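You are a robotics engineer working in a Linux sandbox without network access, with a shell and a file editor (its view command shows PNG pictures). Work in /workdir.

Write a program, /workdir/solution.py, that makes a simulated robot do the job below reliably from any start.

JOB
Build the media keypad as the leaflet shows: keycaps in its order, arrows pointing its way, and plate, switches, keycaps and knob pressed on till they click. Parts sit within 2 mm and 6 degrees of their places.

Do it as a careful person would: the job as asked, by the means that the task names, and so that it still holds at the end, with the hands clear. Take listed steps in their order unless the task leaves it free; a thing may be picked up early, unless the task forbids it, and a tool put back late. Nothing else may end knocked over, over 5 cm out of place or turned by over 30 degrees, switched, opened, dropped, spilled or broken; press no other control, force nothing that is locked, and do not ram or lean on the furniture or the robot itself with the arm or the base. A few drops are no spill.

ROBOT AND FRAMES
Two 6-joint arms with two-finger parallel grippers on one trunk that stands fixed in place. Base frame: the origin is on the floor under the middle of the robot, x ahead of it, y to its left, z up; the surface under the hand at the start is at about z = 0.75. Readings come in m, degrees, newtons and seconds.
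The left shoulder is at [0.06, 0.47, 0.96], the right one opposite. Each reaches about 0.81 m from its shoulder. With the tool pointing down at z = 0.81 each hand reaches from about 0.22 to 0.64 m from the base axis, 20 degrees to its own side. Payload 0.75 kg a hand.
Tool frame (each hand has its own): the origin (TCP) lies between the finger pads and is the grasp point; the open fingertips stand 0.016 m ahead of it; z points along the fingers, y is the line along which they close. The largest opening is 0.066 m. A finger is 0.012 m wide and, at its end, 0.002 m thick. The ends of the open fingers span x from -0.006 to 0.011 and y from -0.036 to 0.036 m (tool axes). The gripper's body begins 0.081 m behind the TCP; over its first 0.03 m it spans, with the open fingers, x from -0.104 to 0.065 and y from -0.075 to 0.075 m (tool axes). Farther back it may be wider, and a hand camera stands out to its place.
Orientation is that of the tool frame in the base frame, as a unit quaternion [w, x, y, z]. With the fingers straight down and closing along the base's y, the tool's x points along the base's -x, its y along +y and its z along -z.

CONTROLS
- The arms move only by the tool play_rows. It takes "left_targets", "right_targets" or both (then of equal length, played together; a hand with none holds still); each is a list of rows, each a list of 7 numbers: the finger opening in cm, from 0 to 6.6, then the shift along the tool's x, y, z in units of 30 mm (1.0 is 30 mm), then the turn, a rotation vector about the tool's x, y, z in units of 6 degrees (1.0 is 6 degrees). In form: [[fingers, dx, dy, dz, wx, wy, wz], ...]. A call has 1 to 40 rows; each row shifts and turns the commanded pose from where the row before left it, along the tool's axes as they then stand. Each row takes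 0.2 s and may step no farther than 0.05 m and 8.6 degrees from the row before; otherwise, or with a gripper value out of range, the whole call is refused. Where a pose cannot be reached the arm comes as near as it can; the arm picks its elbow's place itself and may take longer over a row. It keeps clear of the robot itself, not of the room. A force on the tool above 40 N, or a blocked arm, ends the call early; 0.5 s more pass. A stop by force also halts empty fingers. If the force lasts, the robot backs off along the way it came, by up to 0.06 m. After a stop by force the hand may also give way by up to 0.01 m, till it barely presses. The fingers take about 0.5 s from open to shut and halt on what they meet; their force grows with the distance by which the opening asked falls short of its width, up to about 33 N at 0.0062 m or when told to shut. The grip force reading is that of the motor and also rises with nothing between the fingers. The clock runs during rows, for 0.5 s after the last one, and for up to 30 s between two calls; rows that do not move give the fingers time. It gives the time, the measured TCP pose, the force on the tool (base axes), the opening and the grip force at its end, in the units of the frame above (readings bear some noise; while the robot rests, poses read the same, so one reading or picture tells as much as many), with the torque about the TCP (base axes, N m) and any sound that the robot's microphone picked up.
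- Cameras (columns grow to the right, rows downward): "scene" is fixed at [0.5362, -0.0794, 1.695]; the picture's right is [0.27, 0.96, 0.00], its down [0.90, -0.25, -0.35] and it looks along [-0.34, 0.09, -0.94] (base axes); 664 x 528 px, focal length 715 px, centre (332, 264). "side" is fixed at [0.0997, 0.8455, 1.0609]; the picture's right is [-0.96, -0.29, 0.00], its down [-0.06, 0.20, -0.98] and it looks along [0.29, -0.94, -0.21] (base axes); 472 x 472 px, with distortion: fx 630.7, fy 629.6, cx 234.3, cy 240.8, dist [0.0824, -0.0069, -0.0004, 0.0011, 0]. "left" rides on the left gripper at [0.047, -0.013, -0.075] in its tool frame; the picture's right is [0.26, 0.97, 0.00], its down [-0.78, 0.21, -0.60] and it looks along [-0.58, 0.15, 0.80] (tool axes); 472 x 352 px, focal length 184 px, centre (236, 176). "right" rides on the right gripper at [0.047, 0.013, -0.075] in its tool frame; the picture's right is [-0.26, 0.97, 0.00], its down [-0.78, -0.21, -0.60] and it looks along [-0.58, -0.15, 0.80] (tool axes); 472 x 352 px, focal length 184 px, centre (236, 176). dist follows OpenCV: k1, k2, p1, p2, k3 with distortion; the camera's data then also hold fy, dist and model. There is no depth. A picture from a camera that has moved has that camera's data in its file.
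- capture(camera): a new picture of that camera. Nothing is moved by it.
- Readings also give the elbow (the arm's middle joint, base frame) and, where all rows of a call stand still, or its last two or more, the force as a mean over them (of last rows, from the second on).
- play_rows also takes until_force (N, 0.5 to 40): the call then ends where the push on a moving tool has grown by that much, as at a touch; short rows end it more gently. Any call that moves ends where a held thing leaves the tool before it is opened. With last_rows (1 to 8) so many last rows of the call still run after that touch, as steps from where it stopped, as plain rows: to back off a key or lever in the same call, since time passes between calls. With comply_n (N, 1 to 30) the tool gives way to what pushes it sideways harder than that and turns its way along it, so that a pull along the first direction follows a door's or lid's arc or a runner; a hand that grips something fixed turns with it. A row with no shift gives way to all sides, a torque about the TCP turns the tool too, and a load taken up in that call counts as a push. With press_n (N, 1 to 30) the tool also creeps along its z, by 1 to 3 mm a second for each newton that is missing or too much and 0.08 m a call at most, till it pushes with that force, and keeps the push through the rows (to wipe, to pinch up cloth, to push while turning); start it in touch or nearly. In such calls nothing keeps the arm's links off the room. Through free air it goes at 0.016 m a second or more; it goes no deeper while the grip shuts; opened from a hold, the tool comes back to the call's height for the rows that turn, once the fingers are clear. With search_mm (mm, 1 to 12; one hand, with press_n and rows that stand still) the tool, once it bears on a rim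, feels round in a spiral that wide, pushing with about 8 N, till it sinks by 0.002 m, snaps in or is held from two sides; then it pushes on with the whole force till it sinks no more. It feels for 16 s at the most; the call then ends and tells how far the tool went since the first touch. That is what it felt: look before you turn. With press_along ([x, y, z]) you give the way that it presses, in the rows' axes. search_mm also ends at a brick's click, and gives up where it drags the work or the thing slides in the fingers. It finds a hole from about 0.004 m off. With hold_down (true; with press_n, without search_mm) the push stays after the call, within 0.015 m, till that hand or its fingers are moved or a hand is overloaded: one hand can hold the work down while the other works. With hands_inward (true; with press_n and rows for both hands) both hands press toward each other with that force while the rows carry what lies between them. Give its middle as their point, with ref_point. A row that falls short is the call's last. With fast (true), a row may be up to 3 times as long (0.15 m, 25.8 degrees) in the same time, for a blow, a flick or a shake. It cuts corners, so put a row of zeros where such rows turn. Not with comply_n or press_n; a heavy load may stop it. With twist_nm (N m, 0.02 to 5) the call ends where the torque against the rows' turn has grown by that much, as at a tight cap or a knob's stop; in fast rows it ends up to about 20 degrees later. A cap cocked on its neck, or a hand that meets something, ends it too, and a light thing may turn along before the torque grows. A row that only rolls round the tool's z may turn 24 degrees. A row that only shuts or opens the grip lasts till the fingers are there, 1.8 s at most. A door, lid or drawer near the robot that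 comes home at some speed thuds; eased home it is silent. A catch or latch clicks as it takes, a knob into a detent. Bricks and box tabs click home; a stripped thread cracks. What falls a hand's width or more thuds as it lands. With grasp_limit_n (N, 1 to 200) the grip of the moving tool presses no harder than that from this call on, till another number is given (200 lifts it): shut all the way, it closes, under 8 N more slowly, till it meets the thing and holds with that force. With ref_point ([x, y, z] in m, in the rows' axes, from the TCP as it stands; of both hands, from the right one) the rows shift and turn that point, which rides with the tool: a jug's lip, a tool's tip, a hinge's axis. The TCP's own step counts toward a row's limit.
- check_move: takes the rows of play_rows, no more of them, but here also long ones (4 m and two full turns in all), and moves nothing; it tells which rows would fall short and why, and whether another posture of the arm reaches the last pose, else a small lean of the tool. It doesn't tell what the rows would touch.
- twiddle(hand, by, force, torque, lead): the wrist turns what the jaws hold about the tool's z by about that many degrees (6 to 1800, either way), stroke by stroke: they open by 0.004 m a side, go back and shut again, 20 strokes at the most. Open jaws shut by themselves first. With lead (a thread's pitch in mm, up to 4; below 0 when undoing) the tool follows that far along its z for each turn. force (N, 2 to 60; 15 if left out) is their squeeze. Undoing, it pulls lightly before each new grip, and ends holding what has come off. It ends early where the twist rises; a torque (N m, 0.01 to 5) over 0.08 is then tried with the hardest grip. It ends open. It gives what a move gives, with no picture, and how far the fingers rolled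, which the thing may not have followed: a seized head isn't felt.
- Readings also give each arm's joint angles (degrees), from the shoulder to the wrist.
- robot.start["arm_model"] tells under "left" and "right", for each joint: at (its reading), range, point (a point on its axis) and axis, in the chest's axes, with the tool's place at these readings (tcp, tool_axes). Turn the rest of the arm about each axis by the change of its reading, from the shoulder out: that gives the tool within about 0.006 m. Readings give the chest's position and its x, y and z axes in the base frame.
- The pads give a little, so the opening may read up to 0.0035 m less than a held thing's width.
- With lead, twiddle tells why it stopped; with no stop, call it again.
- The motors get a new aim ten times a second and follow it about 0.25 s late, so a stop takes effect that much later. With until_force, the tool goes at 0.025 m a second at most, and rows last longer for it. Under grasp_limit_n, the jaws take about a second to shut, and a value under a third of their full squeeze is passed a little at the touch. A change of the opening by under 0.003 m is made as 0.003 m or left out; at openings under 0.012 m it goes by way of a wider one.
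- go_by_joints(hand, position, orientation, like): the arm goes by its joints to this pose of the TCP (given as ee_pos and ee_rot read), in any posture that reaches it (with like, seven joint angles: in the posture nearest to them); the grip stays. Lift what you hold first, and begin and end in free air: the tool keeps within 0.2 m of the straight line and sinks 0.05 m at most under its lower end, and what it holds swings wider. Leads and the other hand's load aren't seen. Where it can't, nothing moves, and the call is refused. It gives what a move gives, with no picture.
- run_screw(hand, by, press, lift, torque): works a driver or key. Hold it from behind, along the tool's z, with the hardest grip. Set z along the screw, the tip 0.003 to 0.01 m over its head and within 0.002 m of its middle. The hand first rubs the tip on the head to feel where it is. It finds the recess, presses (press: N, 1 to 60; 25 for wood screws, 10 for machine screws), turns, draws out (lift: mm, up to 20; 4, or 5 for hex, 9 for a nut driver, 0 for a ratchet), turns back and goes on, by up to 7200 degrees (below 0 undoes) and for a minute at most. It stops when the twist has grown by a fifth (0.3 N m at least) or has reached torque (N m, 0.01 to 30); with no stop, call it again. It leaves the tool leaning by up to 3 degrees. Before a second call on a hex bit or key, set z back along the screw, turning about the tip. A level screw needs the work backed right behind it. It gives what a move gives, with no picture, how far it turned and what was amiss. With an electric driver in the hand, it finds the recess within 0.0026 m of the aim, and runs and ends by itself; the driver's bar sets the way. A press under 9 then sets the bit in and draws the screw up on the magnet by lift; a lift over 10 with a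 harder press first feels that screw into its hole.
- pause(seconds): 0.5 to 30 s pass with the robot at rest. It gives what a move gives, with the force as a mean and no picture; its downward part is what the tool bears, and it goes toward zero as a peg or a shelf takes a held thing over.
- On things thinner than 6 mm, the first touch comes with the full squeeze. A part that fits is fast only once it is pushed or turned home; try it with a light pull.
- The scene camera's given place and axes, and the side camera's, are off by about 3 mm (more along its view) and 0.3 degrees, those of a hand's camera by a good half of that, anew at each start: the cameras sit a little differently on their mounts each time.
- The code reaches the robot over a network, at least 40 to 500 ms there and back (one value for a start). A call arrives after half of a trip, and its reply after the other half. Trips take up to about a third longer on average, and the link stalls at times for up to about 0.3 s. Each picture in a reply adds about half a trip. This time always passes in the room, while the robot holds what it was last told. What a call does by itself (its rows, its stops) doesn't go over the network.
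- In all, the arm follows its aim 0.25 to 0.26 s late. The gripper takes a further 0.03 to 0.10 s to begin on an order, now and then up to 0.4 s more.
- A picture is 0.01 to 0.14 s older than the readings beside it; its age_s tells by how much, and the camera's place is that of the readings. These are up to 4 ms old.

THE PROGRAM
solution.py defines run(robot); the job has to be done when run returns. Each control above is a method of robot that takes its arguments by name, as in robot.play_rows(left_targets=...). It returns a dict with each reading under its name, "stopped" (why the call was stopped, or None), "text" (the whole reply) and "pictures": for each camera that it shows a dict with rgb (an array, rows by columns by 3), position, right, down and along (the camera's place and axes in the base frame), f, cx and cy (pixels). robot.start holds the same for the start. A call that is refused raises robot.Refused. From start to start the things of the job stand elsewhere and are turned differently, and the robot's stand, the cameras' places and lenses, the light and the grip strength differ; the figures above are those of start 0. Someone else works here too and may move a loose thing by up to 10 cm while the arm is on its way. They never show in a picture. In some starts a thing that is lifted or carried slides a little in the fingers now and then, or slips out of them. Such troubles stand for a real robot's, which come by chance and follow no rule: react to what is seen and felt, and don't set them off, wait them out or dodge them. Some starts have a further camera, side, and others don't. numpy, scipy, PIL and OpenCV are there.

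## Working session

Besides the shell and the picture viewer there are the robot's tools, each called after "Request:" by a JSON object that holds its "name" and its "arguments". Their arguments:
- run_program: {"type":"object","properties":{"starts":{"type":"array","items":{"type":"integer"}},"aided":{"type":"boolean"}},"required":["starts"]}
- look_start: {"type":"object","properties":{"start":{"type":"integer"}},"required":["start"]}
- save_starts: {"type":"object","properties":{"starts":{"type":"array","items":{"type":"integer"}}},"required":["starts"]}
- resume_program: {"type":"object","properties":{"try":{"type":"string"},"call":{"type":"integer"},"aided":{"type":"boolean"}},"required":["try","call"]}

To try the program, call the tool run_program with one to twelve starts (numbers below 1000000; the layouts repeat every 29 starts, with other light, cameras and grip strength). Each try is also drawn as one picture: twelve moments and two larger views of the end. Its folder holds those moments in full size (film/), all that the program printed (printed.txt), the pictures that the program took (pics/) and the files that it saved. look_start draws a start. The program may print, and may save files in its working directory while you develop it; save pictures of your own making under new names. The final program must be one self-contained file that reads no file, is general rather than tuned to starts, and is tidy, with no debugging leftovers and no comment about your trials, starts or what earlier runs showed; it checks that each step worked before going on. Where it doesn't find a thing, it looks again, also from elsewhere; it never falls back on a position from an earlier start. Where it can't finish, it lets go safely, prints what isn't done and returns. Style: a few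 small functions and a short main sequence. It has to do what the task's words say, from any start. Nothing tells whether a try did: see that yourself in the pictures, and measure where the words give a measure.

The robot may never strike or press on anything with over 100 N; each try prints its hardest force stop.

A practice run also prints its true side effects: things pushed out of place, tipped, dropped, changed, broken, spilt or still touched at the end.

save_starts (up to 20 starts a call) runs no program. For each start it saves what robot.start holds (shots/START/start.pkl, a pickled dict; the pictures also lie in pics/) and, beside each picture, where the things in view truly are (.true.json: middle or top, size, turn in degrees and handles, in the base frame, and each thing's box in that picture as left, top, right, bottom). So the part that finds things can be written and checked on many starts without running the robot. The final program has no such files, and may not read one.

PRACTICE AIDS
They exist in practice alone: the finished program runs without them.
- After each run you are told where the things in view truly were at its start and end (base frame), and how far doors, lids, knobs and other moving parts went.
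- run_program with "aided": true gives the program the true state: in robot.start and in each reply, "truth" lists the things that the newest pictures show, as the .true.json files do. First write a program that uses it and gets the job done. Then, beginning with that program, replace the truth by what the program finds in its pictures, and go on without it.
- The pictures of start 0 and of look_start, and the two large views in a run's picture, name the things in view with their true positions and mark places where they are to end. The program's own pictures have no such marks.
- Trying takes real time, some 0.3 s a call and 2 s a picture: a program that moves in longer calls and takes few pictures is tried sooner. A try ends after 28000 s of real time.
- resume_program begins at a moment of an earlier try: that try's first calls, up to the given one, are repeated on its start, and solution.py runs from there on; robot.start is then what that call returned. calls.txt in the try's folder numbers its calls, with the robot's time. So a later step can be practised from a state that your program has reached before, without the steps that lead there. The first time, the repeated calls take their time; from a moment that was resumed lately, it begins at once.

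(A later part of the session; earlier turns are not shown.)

```bash
cd /workdir && cat src/f_bench.py src/g_cal.py src/h_parts.py src/i_bench.py
```

```text
# ---------------------------------------------------------------- finding the board and calibrating

def top_view(view, image, frame, half, pixel):
    """The plane z = 0 of `frame` as seen from above, and the frame's x, y of each of its pixels."""
    grid = np.stack(np.meshgrid(*[np.arange(-h, h, pixel) for h in half]), -1)
    pixels = view.project(carry(frame, np.insert(grid, 2, 0, axis=-1).reshape(-1, 3))).reshape(grid.shape)
    return sample(image * view.open, pixels), grid


def find_board(view):
    """The pose of the project board: its x runs to the robot's right, its y away from the robot."""
    found, (red, green, _) = [], np.moveaxis(view.image, -1, 0)
    for yaw in np.arange(-110, -69, 2) * DEG:
        frame = flat(0.4, 0.1, MAT_Z, yaw)
        mint, grid = top_view(view, np.clip((green - red) / (green + 40), -0.2, 0.2), frame, (0.65, 0.4), 3 * MM)
        pattern = np.pad(np.pad(np.zeros((55, 182), np.float32), 6, constant_values=1), 6, constant_values=-0.9)
        _, best, _, (column, row) = cv2.minMaxLoc(cv2.filter2D(mint, -1, pattern, borderType=cv2.BORDER_CONSTANT))
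        found.append((best, frame @ shift([*grid[row, column], 0])))
    guess = max(found, key=lambda item: item[0])[1]
    place = lambda x: [inv(view.pose) @ guess @ flat(x[0], x[1], 0, x[2])]
    x, _ = align([(view, MAT_EDGES)], place, [0.01, 0.01, 2 * DEG], (6, 4, 2))
    x, quality = align([(view, MAT_EDGES), (view, RACK_EDGES)], lambda x: place(x) * 2, [0.01, 0.01, 2 * DEG], (2, 1.5), x)
    return guess @ flat(x[0], x[1], 0, x[2]), quality


def find_leaflet(view, board):
    """The pose of the middle of the leaflet's foot, at the height of the mat."""
    x, y = np.array([(x, 0) for x in range(-200, 201, 5)] + [(x, y) for x in (-210, 210) for y in range(5, 60, 3)]).T
    border = np.c_[x, y * np.sin(LEAFLET_LEAN), y * np.cos(LEAFLET_LEAN) - 11] * MM
    inward = np.where((y > 0)[:, None], -np.sign(x)[:, None] * X, Y) * 2 * MM
    dx, dy, yaw = np.mgrid[-24:25:3, -12:13, -4:4.1:0.5].reshape(3, -1)
    poses = board @ shift(np.c_[dx, dy + 132, 0 * dx] * MM) @ about(Z, yaw * DEG)
    bluish = np.log((view.image[..., 2] + 5) / (view.image[..., 0] + 5))
    step = sample(bluish, view.project(carry(poses, border + inward))) - sample(bluish, view.project(carry(poses, border - inward)))
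    return poses[np.argmax(step.clip(-0.3, 0.3).sum(1) - np.hypot(dx, 3 * dy) / 30)]


def spot_long_part(view, board, edges, height):
    """Where the picture shows something like these edges, with their frame this high over the mat: pairs of pose and quality."""
    level = np.median(edges[:, 2])
    frame, pixel, flat_edges = raised(board, height) @ shift(level * Z), 1.5 * MM, edges[abs(edges[:, 2] - level) < 6 * MM]
    tops = [top_view(view, view.image[..., colour], frame, (0.39, 0.17), pixel) for colour in range(3)]
    slopes = np.array([np.gradient(np.log(top + 20)) for top, _ in tops])
    lines = ((slopes[:, 1] + 1j * slopes[:, 0]) ** 2).sum(0)
    lines = [cv2.GaussianBlur(half / (abs(lines) + 0.03), (0, 0), 0.7) for half in (lines.real, lines.imag)]
    yaws, scores = np.arange(0, 360, 2) * DEG, []
    for spin in about(Z, yaws):
        column, row = np.round(rotate(spin, flat_edges[:, :3])[:, :2] / pixel).astype(int).T + 58
        pattern = np.zeros((117, 117), complex)
        np.add.at(pattern, (row, column), -(rotate(spin, flat_edges[:, 3:6]) @ [1, 1j, 0]) ** 2)
        scores.append(sum(cv2.filter2D(image, -1, half, borderType=cv2.BORDER_CONSTANT)
                          for image, half in zip(lines, (pattern.real, pattern.imag))))
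    best, yaws = np.max(scores, 0), yaws[np.argmax(scores, 0)]
    guesses = [frame @ flat(*tops[0][1][peak], -level, yaws[peak]) for peak in sorted(peaks(best, 2, 0), key=lambda peak: -best[peak])[:30]]
    return [refine([view], edges, guess @ half_turn, (2, 2, 0.1, 0.1, 0.1, 1.5), (3, 2, 1.5)) for guess in guesses for half_turn in HALF_TURNS]


def peaks(image, radius, least):
    return list(zip(*np.nonzero((image >= cv2.dilate(image, np.ones((2 * radius + 1,) * 2))) & (image > least))))


def fit_errors(arm, shots, board, marks):
    """Finds the arm's errors from hand-camera pictures of its fingertips, the board and `marks` (edges, rough pose)."""
    views, joints = [arm.view(*shot) for shot in shots], np.array([q for _, q in shots])
    fingers = View(dict(shots[0][0], rgb=np.percentile([picture["rgb"] for picture, _ in shots], 80, axis=0)))
    marks = [(MAT_EDGES, board), (RACK_EDGES, board)] + marks
    spread = np.r_[ERROR_SPREAD, [0] * 6, [3 * MM, 3 * MM, DEG] * (len(marks) - 2)]
    sights = [(fingers, FINGER_EDGES)] + [(view, edges) for edges, _ in marks for view in views]

    def place(x):
        cameras = inv(arm.true_pose(joints, x[:15]) @ arm.true_mount(x[:15]))
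        poses = [pose @ flat(dx, dy, 0, yaw) for (_, pose), (dx, dy, yaw) in zip(marks, x[15:].reshape(-1, 3))]
        return np.concatenate([[inv(arm.true_mount(x[:15]))]] + [cameras @ pose for pose in poses])

    x = np.zeros(len(spread))
    for count, reaches in ((1, (12, 9, 6, 4, 2)), (1 + len(views), (35, 30, 25, 18, 12, 8, 5)),
                           (len(sights), (10, 7, 5, 4, 3, 2, 2, 1.5))):
        x, quality = align(sights[:count], place, spread + 1e-9, reaches, x)
    return x[:15], quality


def parking(arm):
    return pointing_down([0.24, np.sign(arm.shoulder[1]) * 0.47, 1.0], 0)


def calibrate(arm, board, marks):
    """Looks at the board from several sides and learns how the arm's readings are off."""
    side, shots, arm.error = np.sign(arm.shoulder[1]), [], 0 * arm.error
    stops = [(200, -70, 150, 0, 0), (180, -30, 110, -60, 20), (180, -30, 100, 60, -10), (70, -60, 120, 50, 15),
             (70, -40, 100, -50, -10), (0, -70, 150, 0, 25), (0, -20, 100, 70, 0), (-80, -50, 110, -30, 10),
             (130, -50, 90, -85, 0), (130, -40, 130, 20, -15)]
    for along, across, height, yaw, lean in stops:
        point = carry(board, np.array([-side * (along + 40 * (side < 0)), across, height]) * MM)
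        out = (point - arm.shoulder) * [1, 1, 0]
        point -= unit(out) * max(0, np.linalg.norm(out) - 0.53)
        point[0] = np.clip(point[0], 0.26, 1)
        goal = pointing_down(point, np.arctan2(out[1], out[0]) + yaw * DEG, -lean * DEG)
        if arm.reaches(goal):
            arm.swing(arm.joints_for(goal))
            shots.append(arm.snap())
    arm.error, quality = fit_errors(arm, shots, board, marks)
    if quality < 0.3:
        raise Trouble(f"the {arm.side} hand's camera does not show the board as expected")


# ---------------------------------------------------------------- recognising small parts

def to_segment(points, a, b):
    """The squared distance from the segment between a and b."""
    x, y, (dx, dy) = points[..., 0] - a[0], points[..., 1] - a[1], b - a
    share = np.clip((x * dx + y * dy) / (dx * dx + dy * dy + 1e-9), 0, 1)
    return (x - share * dx) ** 2 + (y - share * dy) ** 2


def find_paints(view, board):
    """Notes for each pixel how likely it shows each of PAINTS, and any thing at all. The mat sets the white balance."""
    level = np.log(view.image + 5)
    hue = level[..., ::2] - level[..., 1:2]
    spots = view.project(carry(board, at_height(np.mgrid[-285:286:5, -95:96:5].reshape(2, -1).T, 0)))
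    on_mat = sample(hue, spots)[(sample(view.open, spots) > 0.99) & (sample(view.image, spots).max(1) < 245)]
    mat = MINT
    for spread in (0.15, 0.08, 0.04):
        weights = np.exp(-((on_mat - mat) ** 2).sum(1) / spread ** 2 / 2)
        mat = (weights @ on_mat + 1e-3 * MINT) / (weights.sum() + 1e-3)
    hue -= (mat - MINT).astype(np.float32)
    depth = np.linalg.norm(hue, axis=2)
    misfit = [to_segment(hue, 0.55 * np.float32(full), 4 * np.float32(full)) / (0.04 + 0.14 * depth) ** 2 for full in HUES.values()]
    misfit += [(depth / 0.065) ** 2, np.minimum(to_segment(hue, MINT, WOOD), to_segment(hue, WOOD, PLYWOOD)) / 0.05 ** 2]
    *hues, grey, ground = np.exp(-np.minimum(misfit, 50) / 2).astype(np.float32)
    light = level.mean(2)
    light -= cv2.blur(light * ground, (45, 45)) / (cv2.blur(ground, (45, 45)) + 1e-9)
    pale, dark, lit = 1 / (1 + np.exp([-5 * (light + 0.8), 6 * (light + 0.5), -8 * (light + 0.65)]))
    scale = view.open / (sum(hues) + grey + ground + 0.03)
    view.shares = np.dstack([*hues, grey * pale, grey * dark + ground * (1 - lit), ground * lit]) * scale[..., None]
    view.cover = (sum(hues) + grey) * scale


def likeness(view, skin, poses):
    """For each pose, the area (mm²) on which the picture shows the part's paints rather than the ground."""
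    placed = (inv(view.pose) @ poses).astype(np.float32)
    facing = np.maximum(-np.einsum("ni,nij->nj", unit(placed[:, :3, 3]), placed[:, :3, :3]) @ skin[:, 3:6].T, 0)
    rows, columns, count = view.shares.shape
    column, row = np.moveaxis(view.pixels(carry(placed, skin[:, :3])).astype(np.int32), -1, 0)
    cell = (row.clip(0, rows - 1) * columns + column.clip(0, columns - 1)) * count
    return (facing * (view.shares.take(cell + skin[:, 6].astype(int)) - view.shares.take(cell + count - 1))).sum(1)


def off_board(board, points):
    """How far (mm) the points lie outside the board's outline."""
    return (abs(carry(inv(board), points)[..., :2]) / MM - [295, 105]).max(-1)


def floor_under(board, points):
    return board[2, 3] - (off_board(board, points) > 2) * (MAT_Z - TABLE_Z)


def grounded(kind, poses, floor):
    """These poses, raised or lowered till the part stands on the floor."""
    return shift(np.multiply.outer(floor - carry(poses, kind.corners)[..., 2].min(-1), Z)) @ poses


def lying(kind, board, rest, guesses):
    """Poses of a part that rests at this tilt, for rows of x, y, yaw and lean about x and y."""
    points = guesses[:, :3] * [1, 1, 0]
    poses = turn(guesses[:, [3, 4, 2]] * [1, 1, 0]) @ about(Z, guesses[:, 2]) @ about(Y, rest * DEG)
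    poses[:, :3, 3] = points - poses[:, :3, 2] * kind.middle * MM
    return grounded(kind, poses, floor_under(board, points))


def search(views, board, point, kind, rest, leaning, random):
    """The likeliest pose near the point for a part that lies at this tilt, or leans from there."""
    skin = kind.skin[::4] * [1, 1, 1, 4, 4, 4, 1]
    spread = np.array([5 * MM, 5 * MM, 2, 0.45 * leaning, 0.45 * leaning])
    best = np.array([[*point[:2], 0, 0, 0]])
    for count, keep in ((600, 24), (300, 12), (200, 8), (150, 5), (100, 1)):
        guesses = np.vstack([best, np.resize(best, (count, 5)) + random.normal(size=(count, 5)) * spread])
        poses = lying(kind, board, rest, guesses)
        in_edge = abs(off_board(board, centre(kind, poses)) - 4) < 2 - leaning
        scores = np.mean([likeness(view, skin, poses) for view in views], 0) - 0.5 * (gap(guesses, point) / MM) ** 2
        scores -= 999 * (in_edge | (np.hypot(*guesses[:, 3:].T) > 55 * DEG))
        best = guesses[np.argsort(-scores)[:keep]]
        spread = np.minimum(spread * 0.55, [2 * MM, 2 * MM, 0.3, 0.2, 0.2])
    return lying(kind, board, rest, best)[0]


def centre(kind, pose):
    return carry(pose, kind.middle * MM * Z)


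def mark_contrast(views, kind, poses):
    """How clearly (-1 to 1) the pictures show the part's mark, for each alias of its pose in them."""
    points, normal, paints = kind.marked[:, :3], unit(kind.marked[0, 3:6]), kind.marked[:, 6]
    mark = paints != paints[0]
    total, weight = 0, 0.5
    for view, pose in zip(views, poses):
        pixels = view.project(carry(pose @ kind.aliases, points))
        light = np.log(sample(view.image, pixels) + 5).mean(2)
        step = (light[:, mark].mean(1) - light[:, ~mark].mean(1)) * (1 if paints[mark][0] == PAINTS.index("white") else -1)
        facing = rotate(pose @ kind.aliases, normal) @ unit(view.pose[:3, 3] - centre(kind, pose))
        facing = np.clip(facing - 0.3, 0, 1) * sample(view.open, pixels).mean(1) ** 4
        total, weight = total + facing * np.tanh(2.5 * (step - 0.22)), weight + facing
    return total / weight


def fit_part(views, kind, guess, leaning):
    """Refines the pose by the part's edges, with each view a little off; gives how well it explains them, and the pose."""
    middle = shift(centre(kind, guess))
    spread = np.r_[np.array([6, 6, 6] if leaning else [1, 1, 6]) * DEG, np.tile([1.8, 1.8, 0.4], len(views)) * MM]
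    poses = lambda x: shift(x[3:].reshape(-1, 3)) @ middle @ turn(x[:3]) @ inv(middle) @ guess
    place = lambda x: inv([view.pose for view in views]) @ poses(x)
    sights = [(view, kind.edges) for view in views]
    x, _ = align(sights, place, spread, (4, 3, 2))
    guess = guess @ kind.aliases[np.argmax(mark_contrast(views, kind, poses(x)))]
    x, quality = align(sights, place, spread, (2, 1.5), x)
    paints = np.mean([likeness(view, kind.skin, pose[None]) for view, pose in zip(views, poses(x))])
    pose = moved_to(poses(x)[0], poses(x)[:, :3, 3].mean(0))
    looks = paints / 700 + 0.2 * mark_contrast(views, kind, poses(x))[0]
    return quality + looks - 0.17 * leaning + 0.05 * upright(pose) - 0.07 * (kind is SWITCH), pose


def upright(pose):
    return tilt_of(pose) < 15 * DEG


def readings(views, board, point, kinds):
    """What may lie at the point: rows of score, kind and pose."""
    paints = np.mean([paints_at(view, point + np.mgrid[-8:9:2, -8:9:2, 0:1].reshape(3, -1).T * MM) for view in views], 0)
    found, random = [], np.random.default_rng(0)
    for kind in kinds:
        for rest, leaning in 2 * [(rest, False) for rest in kind.rests] + 3 * [(0, True), (0, True), (kind.rests[-1], True)] + [(kind.rests[1], True)]:
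            if resemblance(kind, paints) > 0.3:
                score, pose = fit_part(views, kind, search(views, board, point, kind, rest, leaning, random), leaning)
                found.append((score, kind, grounded(kind, pose, floor_under(board, centre(kind, pose)))))
    return found


def paints_at(view, points):
    column, row = view.project(points).astype(int).clip(0, np.array(view.open.shape[::-1]) - 1).T
    return view.shares[row, column].mean(0)


def resemblance(kind, paints):
    """How well (0 to 1) a mix of paints suits this kind of part."""
    own = np.bincount(kind.skin[:, 6].astype(int), minlength=len(PAINTS)) / len(kind.skin)
    return np.sqrt(own * paints / (paints[:-1].sum() + 1e-3)).sum()


# ---------------------------------------------------------------- what lies where

@dataclass(eq=False)
class Big:
    """One of the long parts. Its frame lies in the middle of its underside."""
    name: str
    edges: np.ndarray
    blocks: list            # outlines and their heights
    width: float
    hold: float             # the height of the fingertips on it
    height: float           # at which it lies over the mat at first
    pose: np.ndarray = None
    home: np.ndarray = None
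    lost: bool = False

    @property
    def corners(self):
        return at_height(along_outline(oblong(160, self.width), 8), 0)


@dataclass(eq=False)
class Thing:
    """A loose small part; its kind and pose are known once it has been looked at closely."""
    point: np.ndarray
    paints: np.ndarray
    kind: Kind = None
    pose: np.ndarray = None

    def block(self):
        if self.pose is None:
            return shift(self.point), disc(21), 9
        corners = carry(self.pose, self.kind.corners) / MM
        return np.eye(4), cv2.convexHull(corners[:, :2].astype(np.float32))[:, 0], corners[:, 2].max()


class Bench:
    """The robot's two arms, and what it knows of the things before it."""

    def __init__(self, robot):
        self.robot = robot
        self.arms = self.left, self.right = Arm(robot, "left"), Arm(robot, "right")
        self.plate = Big("plate", PLATE_EDGES, [(oblong(160, 46), 5)], 46, 0.3, 8)
        self.circuit = Big("circuit board", CIRCUIT_EDGES, [(oblong(154, 40), 1.6), (disc(16, KNOB_X), 20)], 40, -3.5, 8)
        self.keypad = Big("case", CASE_EDGES, [(oblong(160, 46), 14), (oblong(66, 34), 19), (oblong(150, 4), 25)], 46, 4, 0)
        self.big, self.loose = [self.plate, self.circuit, self.keypad], []

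    def relief(self, without=None, fixed_only=False):
        blocks = [(self.board, oblong(590, 210), 0), (self.board, RACK, 6.2),
                  (np.eye(4), oblong(354, 2000), 850),                          # the robot's stand
                  (self.leaflet, oblong(1200, 300, 0, 178), 25),                # tools beside the leaflet
                  (self.leaflet, oblong(300, 300, -470, -60), 40)]              # the dish
        blocks += [(self.board, stand, 8) for stand in STANDS]
        blocks += [(part.pose, *block) for part in self.big if part is not without for block in part.blocks]
        blocks += [thing.block() for thing in self.loose if thing is not without and not fixed_only]
        return Relief(self.board, self.leaflet, blocks)

    def sort_out(self, view):
        """Keeps those paints of the view that lie over the bare mat or table, and the bright ones over the dark rack."""
        pixels = np.stack(np.meshgrid(*[np.arange(size) + 0.5 for size in view.open.shape[::-1]]), -1)
        x, y, _ = np.moveaxis(carry(inv(self.leaflet), view.hits(pixels, TABLE_Z)) / MM, -1, 0)
        fixed, behind = self.relief(fixed_only=True), np.zeros(x.shape)
        for level in MAT_Z + np.array([2, 6, 12, 18, 24, 31, 38]) * MM:
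            points = view.hits(pixels, level)
            top = fixed.tops(points, [2])[0]
            behind = np.maximum(behind, (top - MAT_Z) * (top > level) * (points[..., 0] > 0.185))
        low = (x > -295) & (x < 358) & (y > -265) & (y < np.where(abs(x) < 216, -1, 25)) & (behind < 7 * MM)
        bare = low & (behind == 0)
        find_paints(view, self.board)
        view.shares[..., :-1] *= low[..., None]
        view.shares[~bare, -3:-1] = view.shares[~bare, -3:-1] ** 3 * [1, 0]
        view.cover = np.clip(2.5 * np.where(bare, view.cover, view.shares[..., :-1].sum(2)) - 1.25, 0, 1)
        return view

    def note_loose(self, view, near=None, steepest=42 * DEG):
        """Brings the list of loose parts up to date with this view. Around `near` it adds none that may be mere glare."""
        steep = lambda point: unit(view.pose[:3, 3] - point)[2] > np.cos(steepest)
        patch = np.mgrid[-4:5:2, -4:5:2, 0:1].reshape(3, -1).T * MM
        self.sort_out(view)
        self.loose = [thing for thing in self.loose
                      if not (steep(thing.point) and paints_at(view, thing.point + patch)[-1] > 0.9)]
        frame = self.board @ shift([20 * MM, 0, 5 * MM])
        cover, grid = top_view(view, view.cover, frame, (0.36, 0.17), 1.5 * MM)
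        cover = cv2.GaussianBlur(cover, (0, 0), 3)
        cover -= np.maximum(*[cv2.morphologyEx(cover, cv2.MORPH_OPEN, np.ones(line)) for line in ((1, 41), (41, 1))])
        for peak in sorted(peaks(cover, 4, 0.23), key=lambda peak: -cover[peak]):
            point = carry(frame, [*grid[peak], 0])
            paints = paints_at(view, point + patch)
            point = view.hits(view.project(point), floor_under(self.board, point) + 6 * MM)
            wanted = near is None or gap(point, near) < 50 * MM and paints[PAINTS.index("white")] < 0.8 * paints[:-1].sum()
            if wanted and steep(point) and all(gap(point, thing.point) > 13 * MM for thing in self.loose):
                self.loose.append(Thing(point, paints))
        return view

    def note_big(self, view, part):
        """Finds a long part in a picture of the scene camera."""
        find_paints(view, self.board)
        others = [other.pose for other in self.big if other not in (part, self.keypad) and other.pose is not None]
        inside = at_height(along_outline(oblong(150, 36), 5), np.median(part.edges[:, 2]) / MM)
        fits = [(quality + 0.3 * sample(view.cover, view.project(carry(pose, inside))).mean(), pose)
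                for pose, quality in spot_long_part(view, self.board, part.edges, part.height)
                if all(gap(pose[:3, 3], other[:3, 3]) > 40 * MM for other in others)]
        if not fits:
            raise Trouble(f"the {part.name} is not to be seen")
        _, part.pose = max(fits, key=lambda fit: fit[0])

    def scene(self):
        return View(self.robot.capture(camera="scene")["pictures"]["scene"])

    def park(self, *arms):
        for arm in arms:
            if gap(arm.pose[:3, 3], parking(arm)[:3, 3]) > 50 * MM:
                travel(arm, parking(arm), self.relief())

    def use(self, arm):
        """Takes the other arm out of this one's way."""
        self.park(self.left if arm is self.right else self.right)
        return arm

    def survey(self):
        self.park(*self.arms)
        self.loose = []
        self.note_loose(self.scene(), steepest=70 * DEG)

    def get_ready(self):
        """Finds the board and the things on it, and calibrates both arms against them."""
        for arm in self.arms:
            arm.swing(arm.joints_for(parking(arm)))
        view = self.scene()
        self.board, quality = find_board(view)
        if quality < 0.25:
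            raise Trouble("the project board is not to be seen")
        self.leaflet = find_leaflet(view, self.board)
        for part in self.big:
            self.note_big(view, part)
            part.home = part.pose
        self.note_loose(view, steepest=70 * DEG)
        for arm in (self.right, self.left):
            calibrate(self.use(arm), self.board, [(part.edges, part.pose) for part in self.big])
```

```bash
cd /workdir && cat src/j_plan.py src/k_handle.py
```

```text
# ---------------------------------------------------------------- choosing grasps

APPROACH = 30               # mm along the fingers
REGRASP = 10                # the cost of setting a part down and taking it anew
YAWS, LEANS, SLANTS = np.arange(0, 360, 30), np.arange(-50, 51, 5), np.arange(0, 360, 5)


def gripping(height, slant=0.0, depth=0.0, x=0.0):
    """The tool's pose in a part's frame, its tips `depth` past the point at this height."""
    return pointing_down(np.array([x, 0, height]) * MM, 0, slant) @ shift(depth * MM * Z - FINGERTIP)


def opening(kind):
    return (kind.width + 8) * MM


def strain(arm, poses):
    """How awkward these poses are for the arm; infinite where it cannot come and go."""
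    q = np.array([arm.joints_for(each) for each in (poses, backed(poses, APPROACH), raised(poses, 25))])
    slack = np.minimum(q - LOWEST, HIGHEST - q).min(0) / DEG
    cost = np.exp(-slack.clip(0) / [2, 2, 11, 10, 5, 4]) @ [4, 4, 16, 4, 4, 4] + 8 * (1 + poses[..., 2, 2])
    return np.where((slack > 0).all(-1) & (poses[..., 2, 2] < -0.5), cost, np.inf)


def effort(arm, poses, relief, width):
    """The strain of these poses, plus a cost for how near the hand comes to other things."""
    cost = strain(arm, poses)
    room = relief.room(carry(poses[cost < np.inf], hand_points(width)))
    cost[cost < np.inf] += np.where(room < -2, np.inf, 16 * np.exp(-room / 2))
    return cost


def free_spots(bench, relief):
    """Clear places on the mat, spread out from where both hands reach."""
    points = carry(bench.board, at_height(np.mgrid[-270:271:6, -78:79:6].reshape(2, -1).T, 0))
    room = relief.room(points[:, None] + at_height(np.vstack([disc(26, corners=16), disc(12, corners=6)]), 1))
    order = np.argsort(abs(points[:, 1]) + abs(points[:, 0] - 0.33) / 2 - room * 0.01)
    spots = []
    for point in points[order][room[order] >= 5]:
        if all(gap(point, spot) > 25 * MM for spot in spots):
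            spots.append(point)
    return shift(spots[:30])


def wall_spots(bench, relief):
    """Clear places for a keycap on its side beside the rack and the stands, with x toward the wall."""
    spots = []
    for outline in [RACK] + STANDS:
        for a, b in zip(outline, np.roll(outline, -1, 0)):
            count, inward = int(np.linalg.norm(b - a) / 26), np.arctan2(*(b - a)[::-1]) + np.pi / 2
            spots += [flat(*(a + (b - a) * (i + 0.5) / count) * MM, 8.5 * MM, inward) for i in range(count)]
    spots = bench.board @ np.array(spots) @ shift(-4.5 * MM * X)
    return spots[relief.room(carry(spots, at_height(np.mgrid[-16:1:4, -12:13:4].reshape(2, -1).T, -7))) >= 2]


class Regrasps:
    """The cheapest ways of getting a held part upright into the left hand by setting it down and taking it anew.

    A grasp's slant is the angle between the fingers and the part's own down, about the line along which they close.
    """

    def __init__(self, bench, kind, relief):
        free = free_spots(bench, relief)
        self.spots = np.concatenate([free, wall_spots(bench, relief)]) if PROPPED in kind.rests else free
        poses = self.spots[:, None, None] @ about(Z, YAWS * DEG)[:, None] @ gripping(4.5, LEANS * DEG)
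        self.efforts = np.array([effort(arm, poses, relief, opening(kind)) for arm in bench.arms])     # arm, spot, yaw, lean
        straight = np.max([np.roll(self.efforts[0, :, :, len(LEANS) // 2], 3 * i, 1) for i in range(4)], 0)
        at_wall = (np.arange(len(self.spots)) >= len(free))[:, None]
        self.holding = np.full((2, len(SLANTS)), np.inf)                                              # arm, slant
        for _ in range(5):
            self.letting_go = np.full((len(SLANTS), *straight.shape), np.inf)                          # tilt, spot, yaw
            for rest in kind.rests:
                taking = [(self.efforts + self.holding[:, None, None, np.round((LEANS - tilt) / 5).astype(int) % 72]).min((0, 3))
                          for tilt in (rest, -rest)]
                lying_so = np.minimum(taking[0], np.roll(taking[1], 6, 1))
                if rest in (0, 180):
                    lying_so = np.minimum(lying_so, np.roll(lying_so, 3, 1))
                if rest == 0:
                    lying_so = np.minimum(lying_so, straight)
                lying_so = np.where(at_wall & (YAWS == 0) if rest == PROPPED else ~at_wall, lying_so, np.inf)
                for tilt, cost in ((rest, lying_so), (-rest, np.roll(lying_so, 6, 1))):
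                    topple = (wrap(SLANTS - tilt, 360) / (8 if rest else 17)) ** 4
                    self.letting_go = np.minimum(self.letting_go, REGRASP + cost + topple[:, None, None])
            self.holding = np.array([[self.placings(hand, slant).min() for slant in SLANTS] for hand in (0, 1)])

    def placings(self, hand, slant):
        """The whole cost by spot, yaw and lean at which this hand may set the part down."""
        return self.efforts[hand] + np.moveaxis(self.letting_go[np.round((LEANS - slant) / 5).astype(int) % 72], 0, -1)

    def best_placing(self, hand, slant):
        costs = self.placings(hand, slant)
        spot, yaw, lean = np.unravel_index(np.argmin(costs), costs.shape)
        return self.spots[spot] @ pointing_down(0 * Z, YAWS[yaw] * DEG, LEANS[lean] * DEG)


def choose_grasp(bench, thing, seat, reluctance):
    """The arm and grasp with which best to take the part, and that grasp's effort; `reluctance` weighs against regrasps."""
    kind, relief = thing.kind, bench.relief(without=thing)
    turns = about(Z, np.linspace(0, 2 * np.pi, max(4, kind.turns), endpoint=False))
    fitting = strain(bench.left, seat @ HALF_TURNS @ gripping(kind.hold)).clip(0, 999)
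    grasps = turns @ gripping(kind.hold)
    costs = effort(bench.left, thing.pose @ grasps, relief, opening(kind))
    costs += [fitting[0], np.inf, fitting[1], np.inf] if kind.turns == 1 else fitting.min()
    options = [(costs - fitting.min(), bench.left, grasps)]
    if options[0][0].min() > REGRASP + reluctance:
        for arm, onward in zip(bench.arms, Regrasps(bench, kind, relief).holding):
            for x in (0,) if kind is KNOB else (0, -4, 4):
                grasps = turns[:, None] @ gripping(kind.middle, SLANTS * DEG, kind.middle - 4.5, x)
                costs = effort(arm, thing.pose @ grasps, relief, opening(kind)) + onward + abs(x) + reluctance
                options.append((costs.ravel(), arm, grasps.reshape(-1, 4, 4)))
    costs, arm, grasps = min(options, key=lambda option: option[0].min())
    grasp = grasps[np.argmin(costs)]
    return arm, grasp, effort(arm, thing.pose @ grasp[None], relief, opening(kind))[0] if costs.min() < np.inf else np.inf


def choose_any_grasp(bench, thing):
    """Like `choose_grasp`, for a hemmed-in part that may be taken by any two sides or corners; also gives the opening."""
    relief, corners, options = bench.relief(without=thing), carry(thing.pose, thing.kind.corners), []
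    low = corners[:, 2].min()
    for spin in about(Z, np.arange(0, 360, 10) * DEG):
        tools = shift([*thing.point[:2], low]) @ spin @ gripping(max(4.5, (thing.point[2] - low) / MM - 2), LEANS * DEG)
        width = 2 * abs((corners - thing.point) @ spin[:3, 1]).max() + 6 * MM
        for arm in bench.arms:
            costs = effort(arm, tools, relief, width) + (width - opening(thing.kind)) / (2 * MM)
            options.append((arm, inv(thing.pose) @ tools[np.argmin(costs)], costs.min(), width))
    return min(options, key=lambda option: option[2])


def suiting_seat(bench, seat):
    """The seat, turned so that the part in the left hand goes in as it is held; None if it has to be taken anew."""
    arm, kind = bench.left, bench.left.part
    seats = seat @ about(Z, np.arange(kind.turns) * 2 * np.pi / kind.turns)
    tools = seats @ inv(arm.held)
    cost = strain(arm, bench.keypad.pose @ tools) + 50 * abs(tools[:, 0, 1])
    cost[(abs(tools[:, 1, 1]) < 0.95) | (tools[:, 2, 2] > -0.95)] = np.inf
    high_enough = carry(inv(arm.held), FINGERTIP)[2] / MM > kind.hold - 2.5
    return seats[np.argmin(cost)] if high_enough and cost.min() < np.inf else None


# ---------------------------------------------------------------- looking at small parts and moving them

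def look_closely(bench, arm, point, earlier):
    """A close view of the point, from another side than the earlier views."""
    relief = bench.relief()
    yaw, lean = np.mgrid[0:360:15, -40:41:20].reshape(2, -1) * DEG
    poses = np.concatenate([pointing_down(point, yaw, lean) @ shift(np.array([x, 0, -50]) * MM) for x in (-8, -45)])
    sights = unit((poses @ arm.true_mount())[:, :3, 3] - point)
    cost = abs(arm.joints_for(poses) - arm.joints).max(1) + 100 * ~arm.reaches(poses) + np.repeat([0, 4], len(yaw))
    cost -= relief.room(carry(raised(poses, -10), hand_points(45 * MM)))
    cost += 8 * np.maximum(0, np.arccos(sights[:, 2]) - (45 if earlier else 25) * DEG)
    for view in earlier:
        cost += 8 * np.maximum(0, 35 * DEG - np.arccos(np.clip(sights @ unit(view.pose[:3, 3] - point), -1, 1)))
    arm.grip = 45 * MM
    travel(arm, poses[np.argmin(cost)], relief)
    return bench.note_loose(arm.look(), point)


def inspect(bench, thing):
    """Finds out what the thing is and how it lies, or strikes it from the list."""
    left, right = [gap(thing.point, arm.shoulder) for arm in bench.arms]
    arm = bench.use(bench.left if left < max(0.58, right) else bench.right)
    by_rack = within(RACK + 3 * np.sign(RACK - RACK.mean(0)), carry(inv(bench.board), [thing.point]) / MM)[0]
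    floors = [bench.board] + [raised(bench.board, 6.2)] * int(by_rack)
    views = [look_closely(bench, arm, thing.point, [])]
    while thing in bench.loose and len(views) < 4:
        views.append(look_closely(bench, arm, thing.point, views))
        found = [reading for floor in floors for reading in readings(views, floor, thing.point, [thing.kind] if thing.kind else KINDS)]
        score, kind, pose = max(found, key=lambda reading: reading[0], default=(0, None, None))
        if score < 0.3:
            break
        rivals = [rival for rival, other, lie in found
                  if other is not kind or lie[:3, 2] @ pose[:3, 2] < 0.95 or abs(lie[2, 3] - pose[2, 3]) > 4 * MM]
        if len(views) == 4 or score > max(rivals, default=0) + 0.1:
            thing.kind, thing.pose, thing.point = kind, pose, centre(kind, pose)
            return
    bench.loose = [other for other in bench.loose if other is not thing]


def look_over_table(bench, arm):
    """Searches this arm's part of the table with its hand camera."""
    for x, y in itertools.product((-250, -120, 10, 140) if arm is bench.left else (310, 180), (-100, 90)):
        point = carry(bench.board, np.array([x, y, 0]) * MM)
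        out = (point - arm.shoulder) * [1, 1, 0]
        goal = pointing_down(point, np.arctan2(out[1], out[0]) + np.pi * (y < 0), 0) @ shift(-0.1 * Z)
        if arm.reaches(goal):
            travel(bench.use(arm), goal, bench.relief())
            bench.note_loose(arm.look())


def find(bench, kind):
    """A loose part of this kind whose pose is known."""
    for search_again in (bench.survey, lambda: look_over_table(bench, bench.left), lambda: look_over_table(bench, bench.right), None):
        for _ in range(10):
            likely = [thing for thing in bench.loose if thing.kind is kind or not thing.kind and resemblance(kind, thing.paints) > 0.3]
            if not likely:
                break
            thing = max(likely, key=lambda thing: 2 if thing.kind else resemblance(kind, thing.paints))
            if thing.pose is None:
                inspect(bench, thing)
            if thing in bench.loose and thing.kind is kind:
                return thing
        if search_again:
            search_again()
    raise Trouble(f"no {kind.name} is to be seen")


def measure_held(arm, view):
    """Brings the pose of the held small part up to date from this picture."""
    arm.check_hold()
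    kind, guess = arm.part, arm.pose @ arm.held
    frame = moved_to(arm.pose, centre(kind, guess))
    pose, quality = locate(view, kind.edges, guess, (1.5, 0.7, 1, 2, 4, 2), frame)
    if quality < 0.3:
        fits = [locate(view, kind.edges, frame @ about(Y, angle * DEG) @ inv(frame) @ guess, (3, 1, 2, 3, 6, 3), frame) for angle in (-20, 0, 20)]
        pose, _ = max(fits + [(pose, quality + 0.05)], key=lambda fit: fit[1])
    contrast = mark_contrast([view], kind, [pose])
    contrast[0] += 0.25
    arm.held = inv(arm.pose) @ pose @ kind.aliases[np.argmax(contrast)]


def reach_for(bench, arm, thing, grasp, width):
    """Puts the open fingers around the part; gives the part's pose as it was seen last."""
    arm.grip = width + 10 * MM
    travel(bench.use(arm), backed(thing.pose @ grasp, APPROACH), bench.relief())
    view = bench.note_loose(arm.look(), thing.point)
    pose, quality = locate(view, thing.kind.edges, thing.pose, (2.5, 2.5, 0.2, 1, 1, 3), shift(thing.point))
    if quality < 0.15 or thing not in bench.loose:
        raise Trouble(f"the {thing.kind.name} is no longer where it was")
    arm.grip, goal = width, pose @ grasp
    arm.slide(backed(goal, 15), 5 * MM)
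    arm.settle(backed(goal, 12), goal[:3, 2], MM)
    arm.slide(goal, 3 * MM)
    if np.linalg.norm((goal - arm.pose)[:3, 3]) > 1.2 * MM:
        arm.play([arm.aim + np.clip(arm.joints_for(goal) - arm.joints, -0.5 * DEG, 0.5 * DEG)])
    bench.loose.remove(thing)
    return pose


def pick_up(bench, arm, thing, grasp):
    arm.take(thing.kind, reach_for(bench, arm, thing, grasp, opening(thing.kind)))
    arm.slide(raised(backed(arm.pose, 10), 20))
    measure_held(arm, arm.look())


def set_down(bench, arm):
    """Sets the held part down on a free spot, turned as far toward upright as the hand can; gives it as a loose thing."""
    kind, held, relief = arm.part, arm.held, bench.relief()
    slant = np.arctan2(held[0, 2], -held[2, 2]) / DEG
    tool = Regrasps(bench, kind, relief).best_placing(bench.arms.index(arm), slant)
    pose = grounded(kind, shift(tool[:3, 3] - centre(kind, tool @ held)) @ tool @ held, MAT_Z)
    goal = pose @ inv(held)
    travel(arm, raised(backed(goal, 12), 12), relief)
    arm.slide(backed(goal, 10))
    arm.settle(backed(goal, 6), goal[:3, 2], MM)
    arm.check_hold()
    arm.slide(backed(goal, -1), 2 * MM)
    arm.release()
    bench.loose.append(Thing(centre(kind, pose), None, kind))
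    arm.slide(backed(goal, APPROACH))
    return bench.loose[-1]


def move_into_the_open(bench, thing, arm, grasp, width):
    """Carries a hemmed-in part to a free spot as it lies."""
    pose = reach_for(bench, arm, thing, grasp, width)
    arm.set_grip(0)
    level = flat(*centre(thing.kind, pose), np.arctan2(-arm.pose[0, 1], arm.pose[1, 1]))
    arm.take(replace(thing.kind, width=max(arm.width / MM, 9), middle=0, rests=(0,),
                     corners=carry(inv(level) @ pose, thing.kind.corners)), level)
    arm.slide(raised(backed(arm.pose, 10), 20))
    set_down(bench, arm).kind = thing.kind


def make_room(bench, thing, worth):
    """Moves the part, or else a neighbour, into the open if that takes less effort than `worth`; tells whether it did."""
    near = sorted(bench.loose, key=lambda other: gap(other.point, thing.point))
    for other in [other for other in near if gap(other.point, thing.point) < 45 * MM]:
        if other.pose is None:
            inspect(bench, other)
        if other not in bench.loose:
            return True
        arm, grasp, cost, width = choose_any_grasp(bench, other)
        if cost < worth:
            move_into_the_open(bench, other, arm, grasp, width)
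            return True
    return False


def fetch(bench, kind, seat):
    """Gets a part of this kind upright into the left hand; gives the seat, turned to suit the way it is held."""
    for moves in range(8):
        thing = find(bench, kind)
        arm, grasp, cost = choose_grasp(bench, thing, bench.keypad.pose @ seat, 3 * moves)
        if cost > 18 + 3 * moves and make_room(bench, thing, cost - 6):
            continue
        if cost == np.inf:
            raise Trouble(f"no hand can get at the {kind.name}")
        pick_up(bench, arm, thing, grasp)
        turned = suiting_seat(bench, seat) if arm is bench.left else None
        if turned is not None:
            return turned
        set_down(bench, arm)
    raise Trouble(f"the {kind.name} would not come upright")
```

```bash
cd /workdir && cat src/l_build.py; cat tools/pics.py tools/t_low.py
```

```text
# ---------------------------------------------------------------- moving the long parts

CIRCUIT_SEAT, PLATE_SEAT, PLATE_REST, PIN_TOP = 19.2, 20.6, 21.5, 25
ASIDE = np.array([(0, 0), (0, 0), (0, 0), (1, 0), (-1, 0), (0, 1), (0, -1), (1.5, 1), (-1.5, -1), (1.5, -1), (-1.5, 1)]) * MM


def lower(arm, goal, entry):
    """Lowers the held part, which meets its counterpart `entry` mm above the goal; gives how far above it stays."""
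    arm.settle(raised(goal, entry + 2.5), -Z)
    arm.slide(raised(goal, entry - 2), 1.5 * MM)
    arm.slide(raised(goal, -1), 1.5 * MM)
    return (arm.pose[2, 3] - goal[2, 3]) / MM


def look_along(bench, part, tool, height):
    """A picture of the whole length of a long part, with the hand turned as `tool` is if that can be."""
    arm, level = bench.use(bench.left), np.median(part.edges[:, 2]) / MM
    poses = np.concatenate([part.pose @ HALF_TURNS @ gripping(level + height, x=x) for x in (-38, -18, 2)])
    arm.grip = 62 * MM
    travel(arm, poses[np.argmin(strain(arm, poses) - 20 * poses[:, :3, 0] @ tool[:3, 0] + [0, 0, 4, 4, 8, 8])], bench.relief())
    return arm.look()


def measure_big(bench, part, tool):
    view = look_along(bench, part, tool, 30)
    (pose, quality), (_, reversed_quality) = [locate(view, part.edges, guess, (3, 3, 1, 0.3, 0.6, 1)) for guess in part.pose @ HALF_TURNS]
    if quality < max(0.3, reversed_quality - 0.08):
        part.lost = True
        raise Trouble(f"the {part.name} is no longer where it was")
    part.pose = pose


def find_big(bench, part):
    """Finds a long part that fell or was moved: roughly from above, then with the hand camera at any height and tilt."""
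    bench.park(*bench.arms)
    scene = bench.scene()
    bench.note_big(scene, part)
    ray = scene.pose[:3, 3] - part.pose[:3, 3]
    height, roll, pitch = np.mgrid[0:31:5, -30:31:15, -12:13:4].reshape(3, -1)
    guesses = shift(np.outer(height - part.height, ray / ray[2] * MM)) @ part.pose @ turn(np.c_[roll, pitch, 0 * roll] * DEG)
    guesses = guesses[carry(guesses, part.corners)[..., 2].min(1) > TABLE_Z + 5 * MM]
    view = look_along(bench, part, np.eye(4), 50)
    fits = [refine([view], part.edges, guess @ half_turn, (2, 2, 2, 5, 2, 1.5)) for guess in guesses for half_turn in HALF_TURNS]
    part.pose, _ = max(fits, key=lambda fit: fit[1])
    part.lost = False


def lay_down(bench, part, place, entry):
    """Lays the held long part on the place, trying again a little aside where it catches."""
    arm = bench.left
    travel(arm, raised(place @ inv(arm.held), 25), bench.relief(without=part))
    for aside in ASIDE:
        arm.slide(raised(place @ inv(arm.held), entry + 7))
        arm.check_hold()
        pose, _ = locate(arm.look(), part.edges, arm.pose @ arm.held, (2.5, 1, 1.5, 1, 2, 1))
        arm.held = inv(arm.pose) @ pose
        goal = place @ shift([*aside, 0]) @ inv(arm.held)
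        if lower(arm, goal, entry) < entry / 2 + 0.5:
            break
    arm.release()
    part.pose, part.lost = place, False
    arm.slide(raised(goal, 35))


def move_big(bench, part, places, base=None, entry=6):
    """Carries a long part to the handiest of these places, which lie on the part `base` if one is given."""
    arm, frame = bench.left, lambda: base.pose if base else np.eye(4)
    grasps = np.concatenate([HALF_TURNS @ gripping(part.hold, x=x) for x in (0, -15, 15, -30, 30)])
    costs = effort(arm, raised(part.pose @ grasps, 5), bench.relief(without=part), 60 * MM).clip(0, 99) + abs(grasps[:, 0, 3]) / 0.01
    costs = costs + strain(arm, part.pose @ grasps) + strain(arm, frame() @ places[:, None] @ grasps)
    if costs.min() == np.inf:
        raise Trouble(f"the left hand cannot get at the {part.name}")
    place, grasp = np.unravel_index(np.argmin(costs), costs.shape)
    place, grasp = places[place], grasps[grasp]
    if base:
        measure_big(bench, base, base.pose @ place @ grasp)
    measure_big(bench, part, part.pose @ grasp)
    goal = part.pose @ grasp
    arm.slide(backed(goal, 16))
    arm.settle(backed(goal, 10), goal[:3, 2], MM)
    arm.slide(goal, 3 * MM)
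    part.lost = True
    arm.take(part, part.pose)
    arm.slide(raised(arm.pose, 40))
    lay_down(bench, part, frame() @ place, entry)


def draw_keypad_near(bench):
    """Moves the keypad if the left hand could not work well on all of it."""
    keypad, far = bench.keypad, lambda poses: gap(carry(poses, at_height(oblong(110, 1), 0)), bench.left.shoulder).max(-1)
    if far(keypad.pose) > 0.56:
        x, y, yaw = np.mgrid[-200:100:8, -70:71:8, 0:180:15].reshape(3, -1)
        places = bench.board @ shift(np.c_[x, y, 0 * x] * MM) @ about(Z, yaw * DEG)
        body = carry(places, at_height(np.vstack([along_outline(oblong(160, y), 8) for y in (1, 24, 46)]), 1))
        room = bench.relief(without=keypad).room(body) - 99 * (off_board(bench.board, body).max(1) > 0)
        cost = np.maximum(far(places) - 0.52, 0) / 0.005 + 16 * np.exp(-room / 3) + gap(places[:, :3, 3], keypad.pose[:3, 3]) / 0.05
        if room[np.argmin(cost)] >= 2:
            move_big(bench, keypad, places[np.argmin(cost)] @ HALF_TURNS)


def put_on_pins(bench, part, turns, height):
    """Takes the part from its stands, where it goes back first if it fell, and lays it over the case's pins."""
    if abs(carry(inv(part.home) @ part.pose, part.corners)[:, 2]).max() > 4 * MM or gap(part.pose[:3, 3], part.home[:3, 3]) > 20 * MM:
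        move_big(bench, part, part.home @ HALF_TURNS)
    draw_keypad_near(bench)
    move_big(bench, part, raised(turns, height), bench.keypad, PIN_TOP - height)
    place = part.pose
    measure_big(bench, part, bench.left.pose)
    ends = at_height(oblong(146, 1), 0)
    if np.linalg.norm((carry(part.pose, ends) - carry(place, ends)) * [1, 1, 0.9], axis=1).max() > 3.5 * MM:
        raise Trouble(f"the {part.name} does not lie on its pins")


# ---------------------------------------------------------------- building the keypad

def push_till_click(arm, forces):
    """Pushes down harder and harder; tells whether it clicked."""
    rest, clicks = arm.joints, arm.clicks
    with suppress(Stopped):
        for force in forces:
            if arm.clicks == clicks:
                arm.push(rest, force, 3)
    arm.push(rest, 0)
    return arm.clicks > clicks


def press_on(arm, top, width, forces):
    """Presses on this spot with the fingertips; tells whether it clicked."""
    poses = top @ HALF_TURNS @ gripping(0)
    goal, clicks = poses[np.argmin(abs(arm.joints_for(poses) - arm.joints).max(1))], arm.clicks
    arm.slide(raised(goal, 12))
    arm.set_grip(width * MM)
    arm.settle(raised(goal, 7), -Z)
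    arm.slide(goal, 2 * MM)
    clicked = arm.clicks > clicks or push_till_click(arm, forces)
    arm.slide(raised(goal, 20))
    return clicked


def lifted(edges, height, x=0):
    return edges + np.pad([x * MM, 0, height * MM], (0, 10))


def fit_circuit_board(bench):
    put_on_pins(bench, bench.circuit, HALF_TURNS, CIRCUIT_SEAT)
    keypad = bench.keypad
    keypad.name, keypad.pose = "keypad", raised(bench.circuit.pose, -CIRCUIT_SEAT)
    keypad.edges = np.vstack([lifted(CIRCUIT_EDGES, CIRCUIT_SEAT), CASE_RIM])
    keypad.blocks += [(outline, top + CIRCUIT_SEAT) for outline, top in bench.circuit.blocks]
    bench.big.remove(bench.circuit)


def fit_plate(bench):
    put_on_pins(bench, bench.plate, HALF_TURNS[:1], PLATE_REST)
    if not press_on(bench.left, raised(bench.plate.pose, 5), 28, (12, 20, 26, 31, 35, 39, 44, 50, 56)):
        raise Trouble("the plate did not click")
    keypad = bench.keypad
    keypad.pose, keypad.edges = raised(bench.plate.pose, -PLATE_REST), lifted(PLATE_EDGES, PLATE_SEAT)
    keypad.blocks.append((oblong(160, 46), PLATE_SEAT + 5))
    bench.big.remove(bench.plate)


def line_up(bench, seat):
    """Holds the part over its seat and looks at both; gives the tool's pose with the part seated."""
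    arm, keypad = bench.left, bench.keypad
    arm.slide(raised(keypad.pose @ seat @ inv(arm.held), arm.part.entry + 6))
    view = arm.look()
    measure_held(arm, view)
    view.hide(carry(inv(arm.true_mount()) @ arm.held, arm.part.corners))
    pose, quality = locate(view, keypad.edges, keypad.pose, (2, 2, 0.5, 0.4, 0.4, 1), keypad.pose @ shift(seat[:3, 3]))
    if quality < 0.25:
        keypad.lost = True
        raise Trouble("the keypad is no longer where it was")
    keypad.pose, seat = pose, suiting_seat(bench, seat)
    if seat is None:
        raise Trouble(f"the {arm.part.name} has turned in the fingers")
    return pose @ seat @ inv(arm.held)


def insert(bench, seat):
    """Pushes the held part into its seat till it clicks, trying again a little aside where it catches."""
    arm, keypad, kind, clicks = bench.left, bench.keypad, bench.left.part, bench.left.clicks
    travel(arm, raised(keypad.pose @ seat @ inv(arm.held), kind.entry + 20), bench.relief(without=keypad))
    for aside in ASIDE:
        goal = shift(rotate(keypad.pose, np.r_[aside, 0])) @ line_up(bench, seat)
        if lower(arm, goal, kind.entry) < 3 or arm.clicks > clicks:
            clicked = arm.clicks > clicks or push_till_click(arm, kind.forces[:-1])
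            arm.release()
            arm.slide(raised(goal, 22))
            top = moved_to(keypad.pose, carry(keypad.pose @ seat, kind.top * MM * Z))
            if clicked or press_on(arm, top, kind.width - 10, kind.forces + (kind.forces[-1] + 8,)):
                return
            raise Trouble(f"the {kind.name} did not click")
    raise Trouble(f"the {kind.name} would not go in")


def fit_small(bench, kind, x):
    keypad = bench.keypad
    draw_keypad_near(bench)
    insert(bench, fetch(bench, kind, shift(np.array([x, 0, kind.seat]) * MM)))
    own = lifted(kind.edges, kind.seat, x)
    covered = (abs(keypad.edges[:, :2] / MM - [x, 0]) < kind.width / 2 + 0.5).all(1)
    keypad.edges = np.vstack([keypad.edges[~covered], own[own[:, 2] > (PLATE_SEAT + 5.1) * MM]])
    keypad.blocks.append((oblong(kind.width, x=x), kind.seat + kind.corners[:, 2].max() / MM))


# ---------------------------------------------------------------- the whole job

def free_hands(bench):
    """Lifts both hands clear and puts down what they hold."""
    for arm in bench.arms:
        if arm.part and not arm.holds():
            arm.release()
        arm.slide(raised(arm.pose, 30))
        if isinstance(arm.part, Big):
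            lay_down(bench, arm.part, arm.part.pose, 6)
        elif arm.part:
            set_down(bench, arm)


def recover(bench):
    free_hands(bench)
    for part in bench.big:
        if part.lost:
            find_big(bench, part)
    bench.survey()


def attempt(bench, step, arguments, tries=6):
    """Does the step; after any trouble it frees the hands, looks at everything anew and tries again."""
    for tried in range(1, tries + 1):
        try:
            if tried > 1 and step is not Bench.get_ready:
                recover(bench)
            return step(bench, *arguments)
        except Trouble:
            if tried == tries:
                raise


def run(robot):
    bench = Bench(robot)
    steps = [("finding the parts", Bench.get_ready), ("the circuit board", fit_circuit_board), ("the plate", fit_plate)]
    steps += [(f"switch {number}", fit_small, SWITCH, x) for number, x in enumerate(KEY_X, 1)]
    steps += [(f"the {kind.name}", fit_small, kind, x) for kind, x in zip(KEYCAPS + [KNOB], [*KEY_X, KNOB_X])]
    for done, (_, step, *arguments) in enumerate(steps):
        try:
            attempt(bench, step, arguments)
        except Trouble as trouble:
            print(f"Stopped, as {trouble}. Not done:", ", ".join(name for name, *_ in steps[done:]))
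            if not done:
                return
            with suppress(Trouble):
                free_hands(bench)
            break
    with suppress(Trouble):
        bench.park(*bench.arms)
from dv import *
import glob
# run tags scale cols [crop radius]
d=sorted(glob.glob(f'/workdir/runs/{sys.argv[1]}*'),key=len)[0]
P=pickle.load(open(d+'/pics.pkl','rb')); tags=sys.argv[2].split(','); ims=[]; k=float(sys.argv[3])
for i,(tag,pic,C,T,w,truth,fits,side) in enumerate(P):
    if tag in tags or str(i) in tags or tags==['all'] or any('-' in t and int(t.split('-')[0])<=i<=int(t.split('-')[1]) for t in tags):
        im=255*(pic['rgb']/255.)**.8; v=View(pic,C)
        if len(sys.argv)>5:
            c=v.project(fits[0][2][:3,3] if fits and np.ptp(fits[0][0][:,0])<.05 else carry(T,[0.005,0,.035])); r=int(sys.argv[5]); im,f=zoom(im,c,r,int(2*r*k))
        else: im=cv2.resize(im[...,::-1].astype(np.uint8),None,fx=k,fy=k,interpolation=cv2.INTER_CUBIC); f=lambda p:p*k
        for e,g,p in fits: dots(im,f(seen_edges(v,e,inv(C)@p)[1]),(255,0,255),1)
        cv2.putText(im,f'{i} {tag} {side[0]}',(3,14),0,.45,(0,255,255),1); ims.append(im)
mont(ims,int(sys.argv[4]),'/workdir/tmp/a.png')
import sys,glob,re
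for d in sorted(glob.glob(f'/workdir/runs/{sys.argv[1]}*')):
    print(d); cur=None; out=''
    for l in open(d+'/out.txt'):
        l=l.strip()
        m=re.match(r'> (insert|move_big|press_on) #(\d+) t\d+ *(\D*)',l)
        if m:
            if out: print(out)
            out='  %s %s:'%(m[2],(m[3] or m[1])[:7]); cur=m[1]
        elif l.startswith('> pick_up') or l.startswith('> set_down') or l.startswith('> inspect'): cur=None
        elif cur and l.startswith('slide'): out+=' %.1f'%-float(re.match(r'slide \[\S+ \S+ (\S+)',l)[1])
        elif cur and l.startswith('< lower'): out+=' |'
        elif cur and l.startswith('push') and not l.startswith('push 0'): m=re.match(r'push (\S+) \[\S+ \S+ (\S+)',l); out+=' p%s:%s'%(m[1],m[2])
        elif cur and l.startswith('!!'): out+=' SNAP' if 'snap' in l or 'click' in l else ' STOP'
        elif l.startswith('TROUBLE'): out+=' '+l[:40]
    print(out)
```

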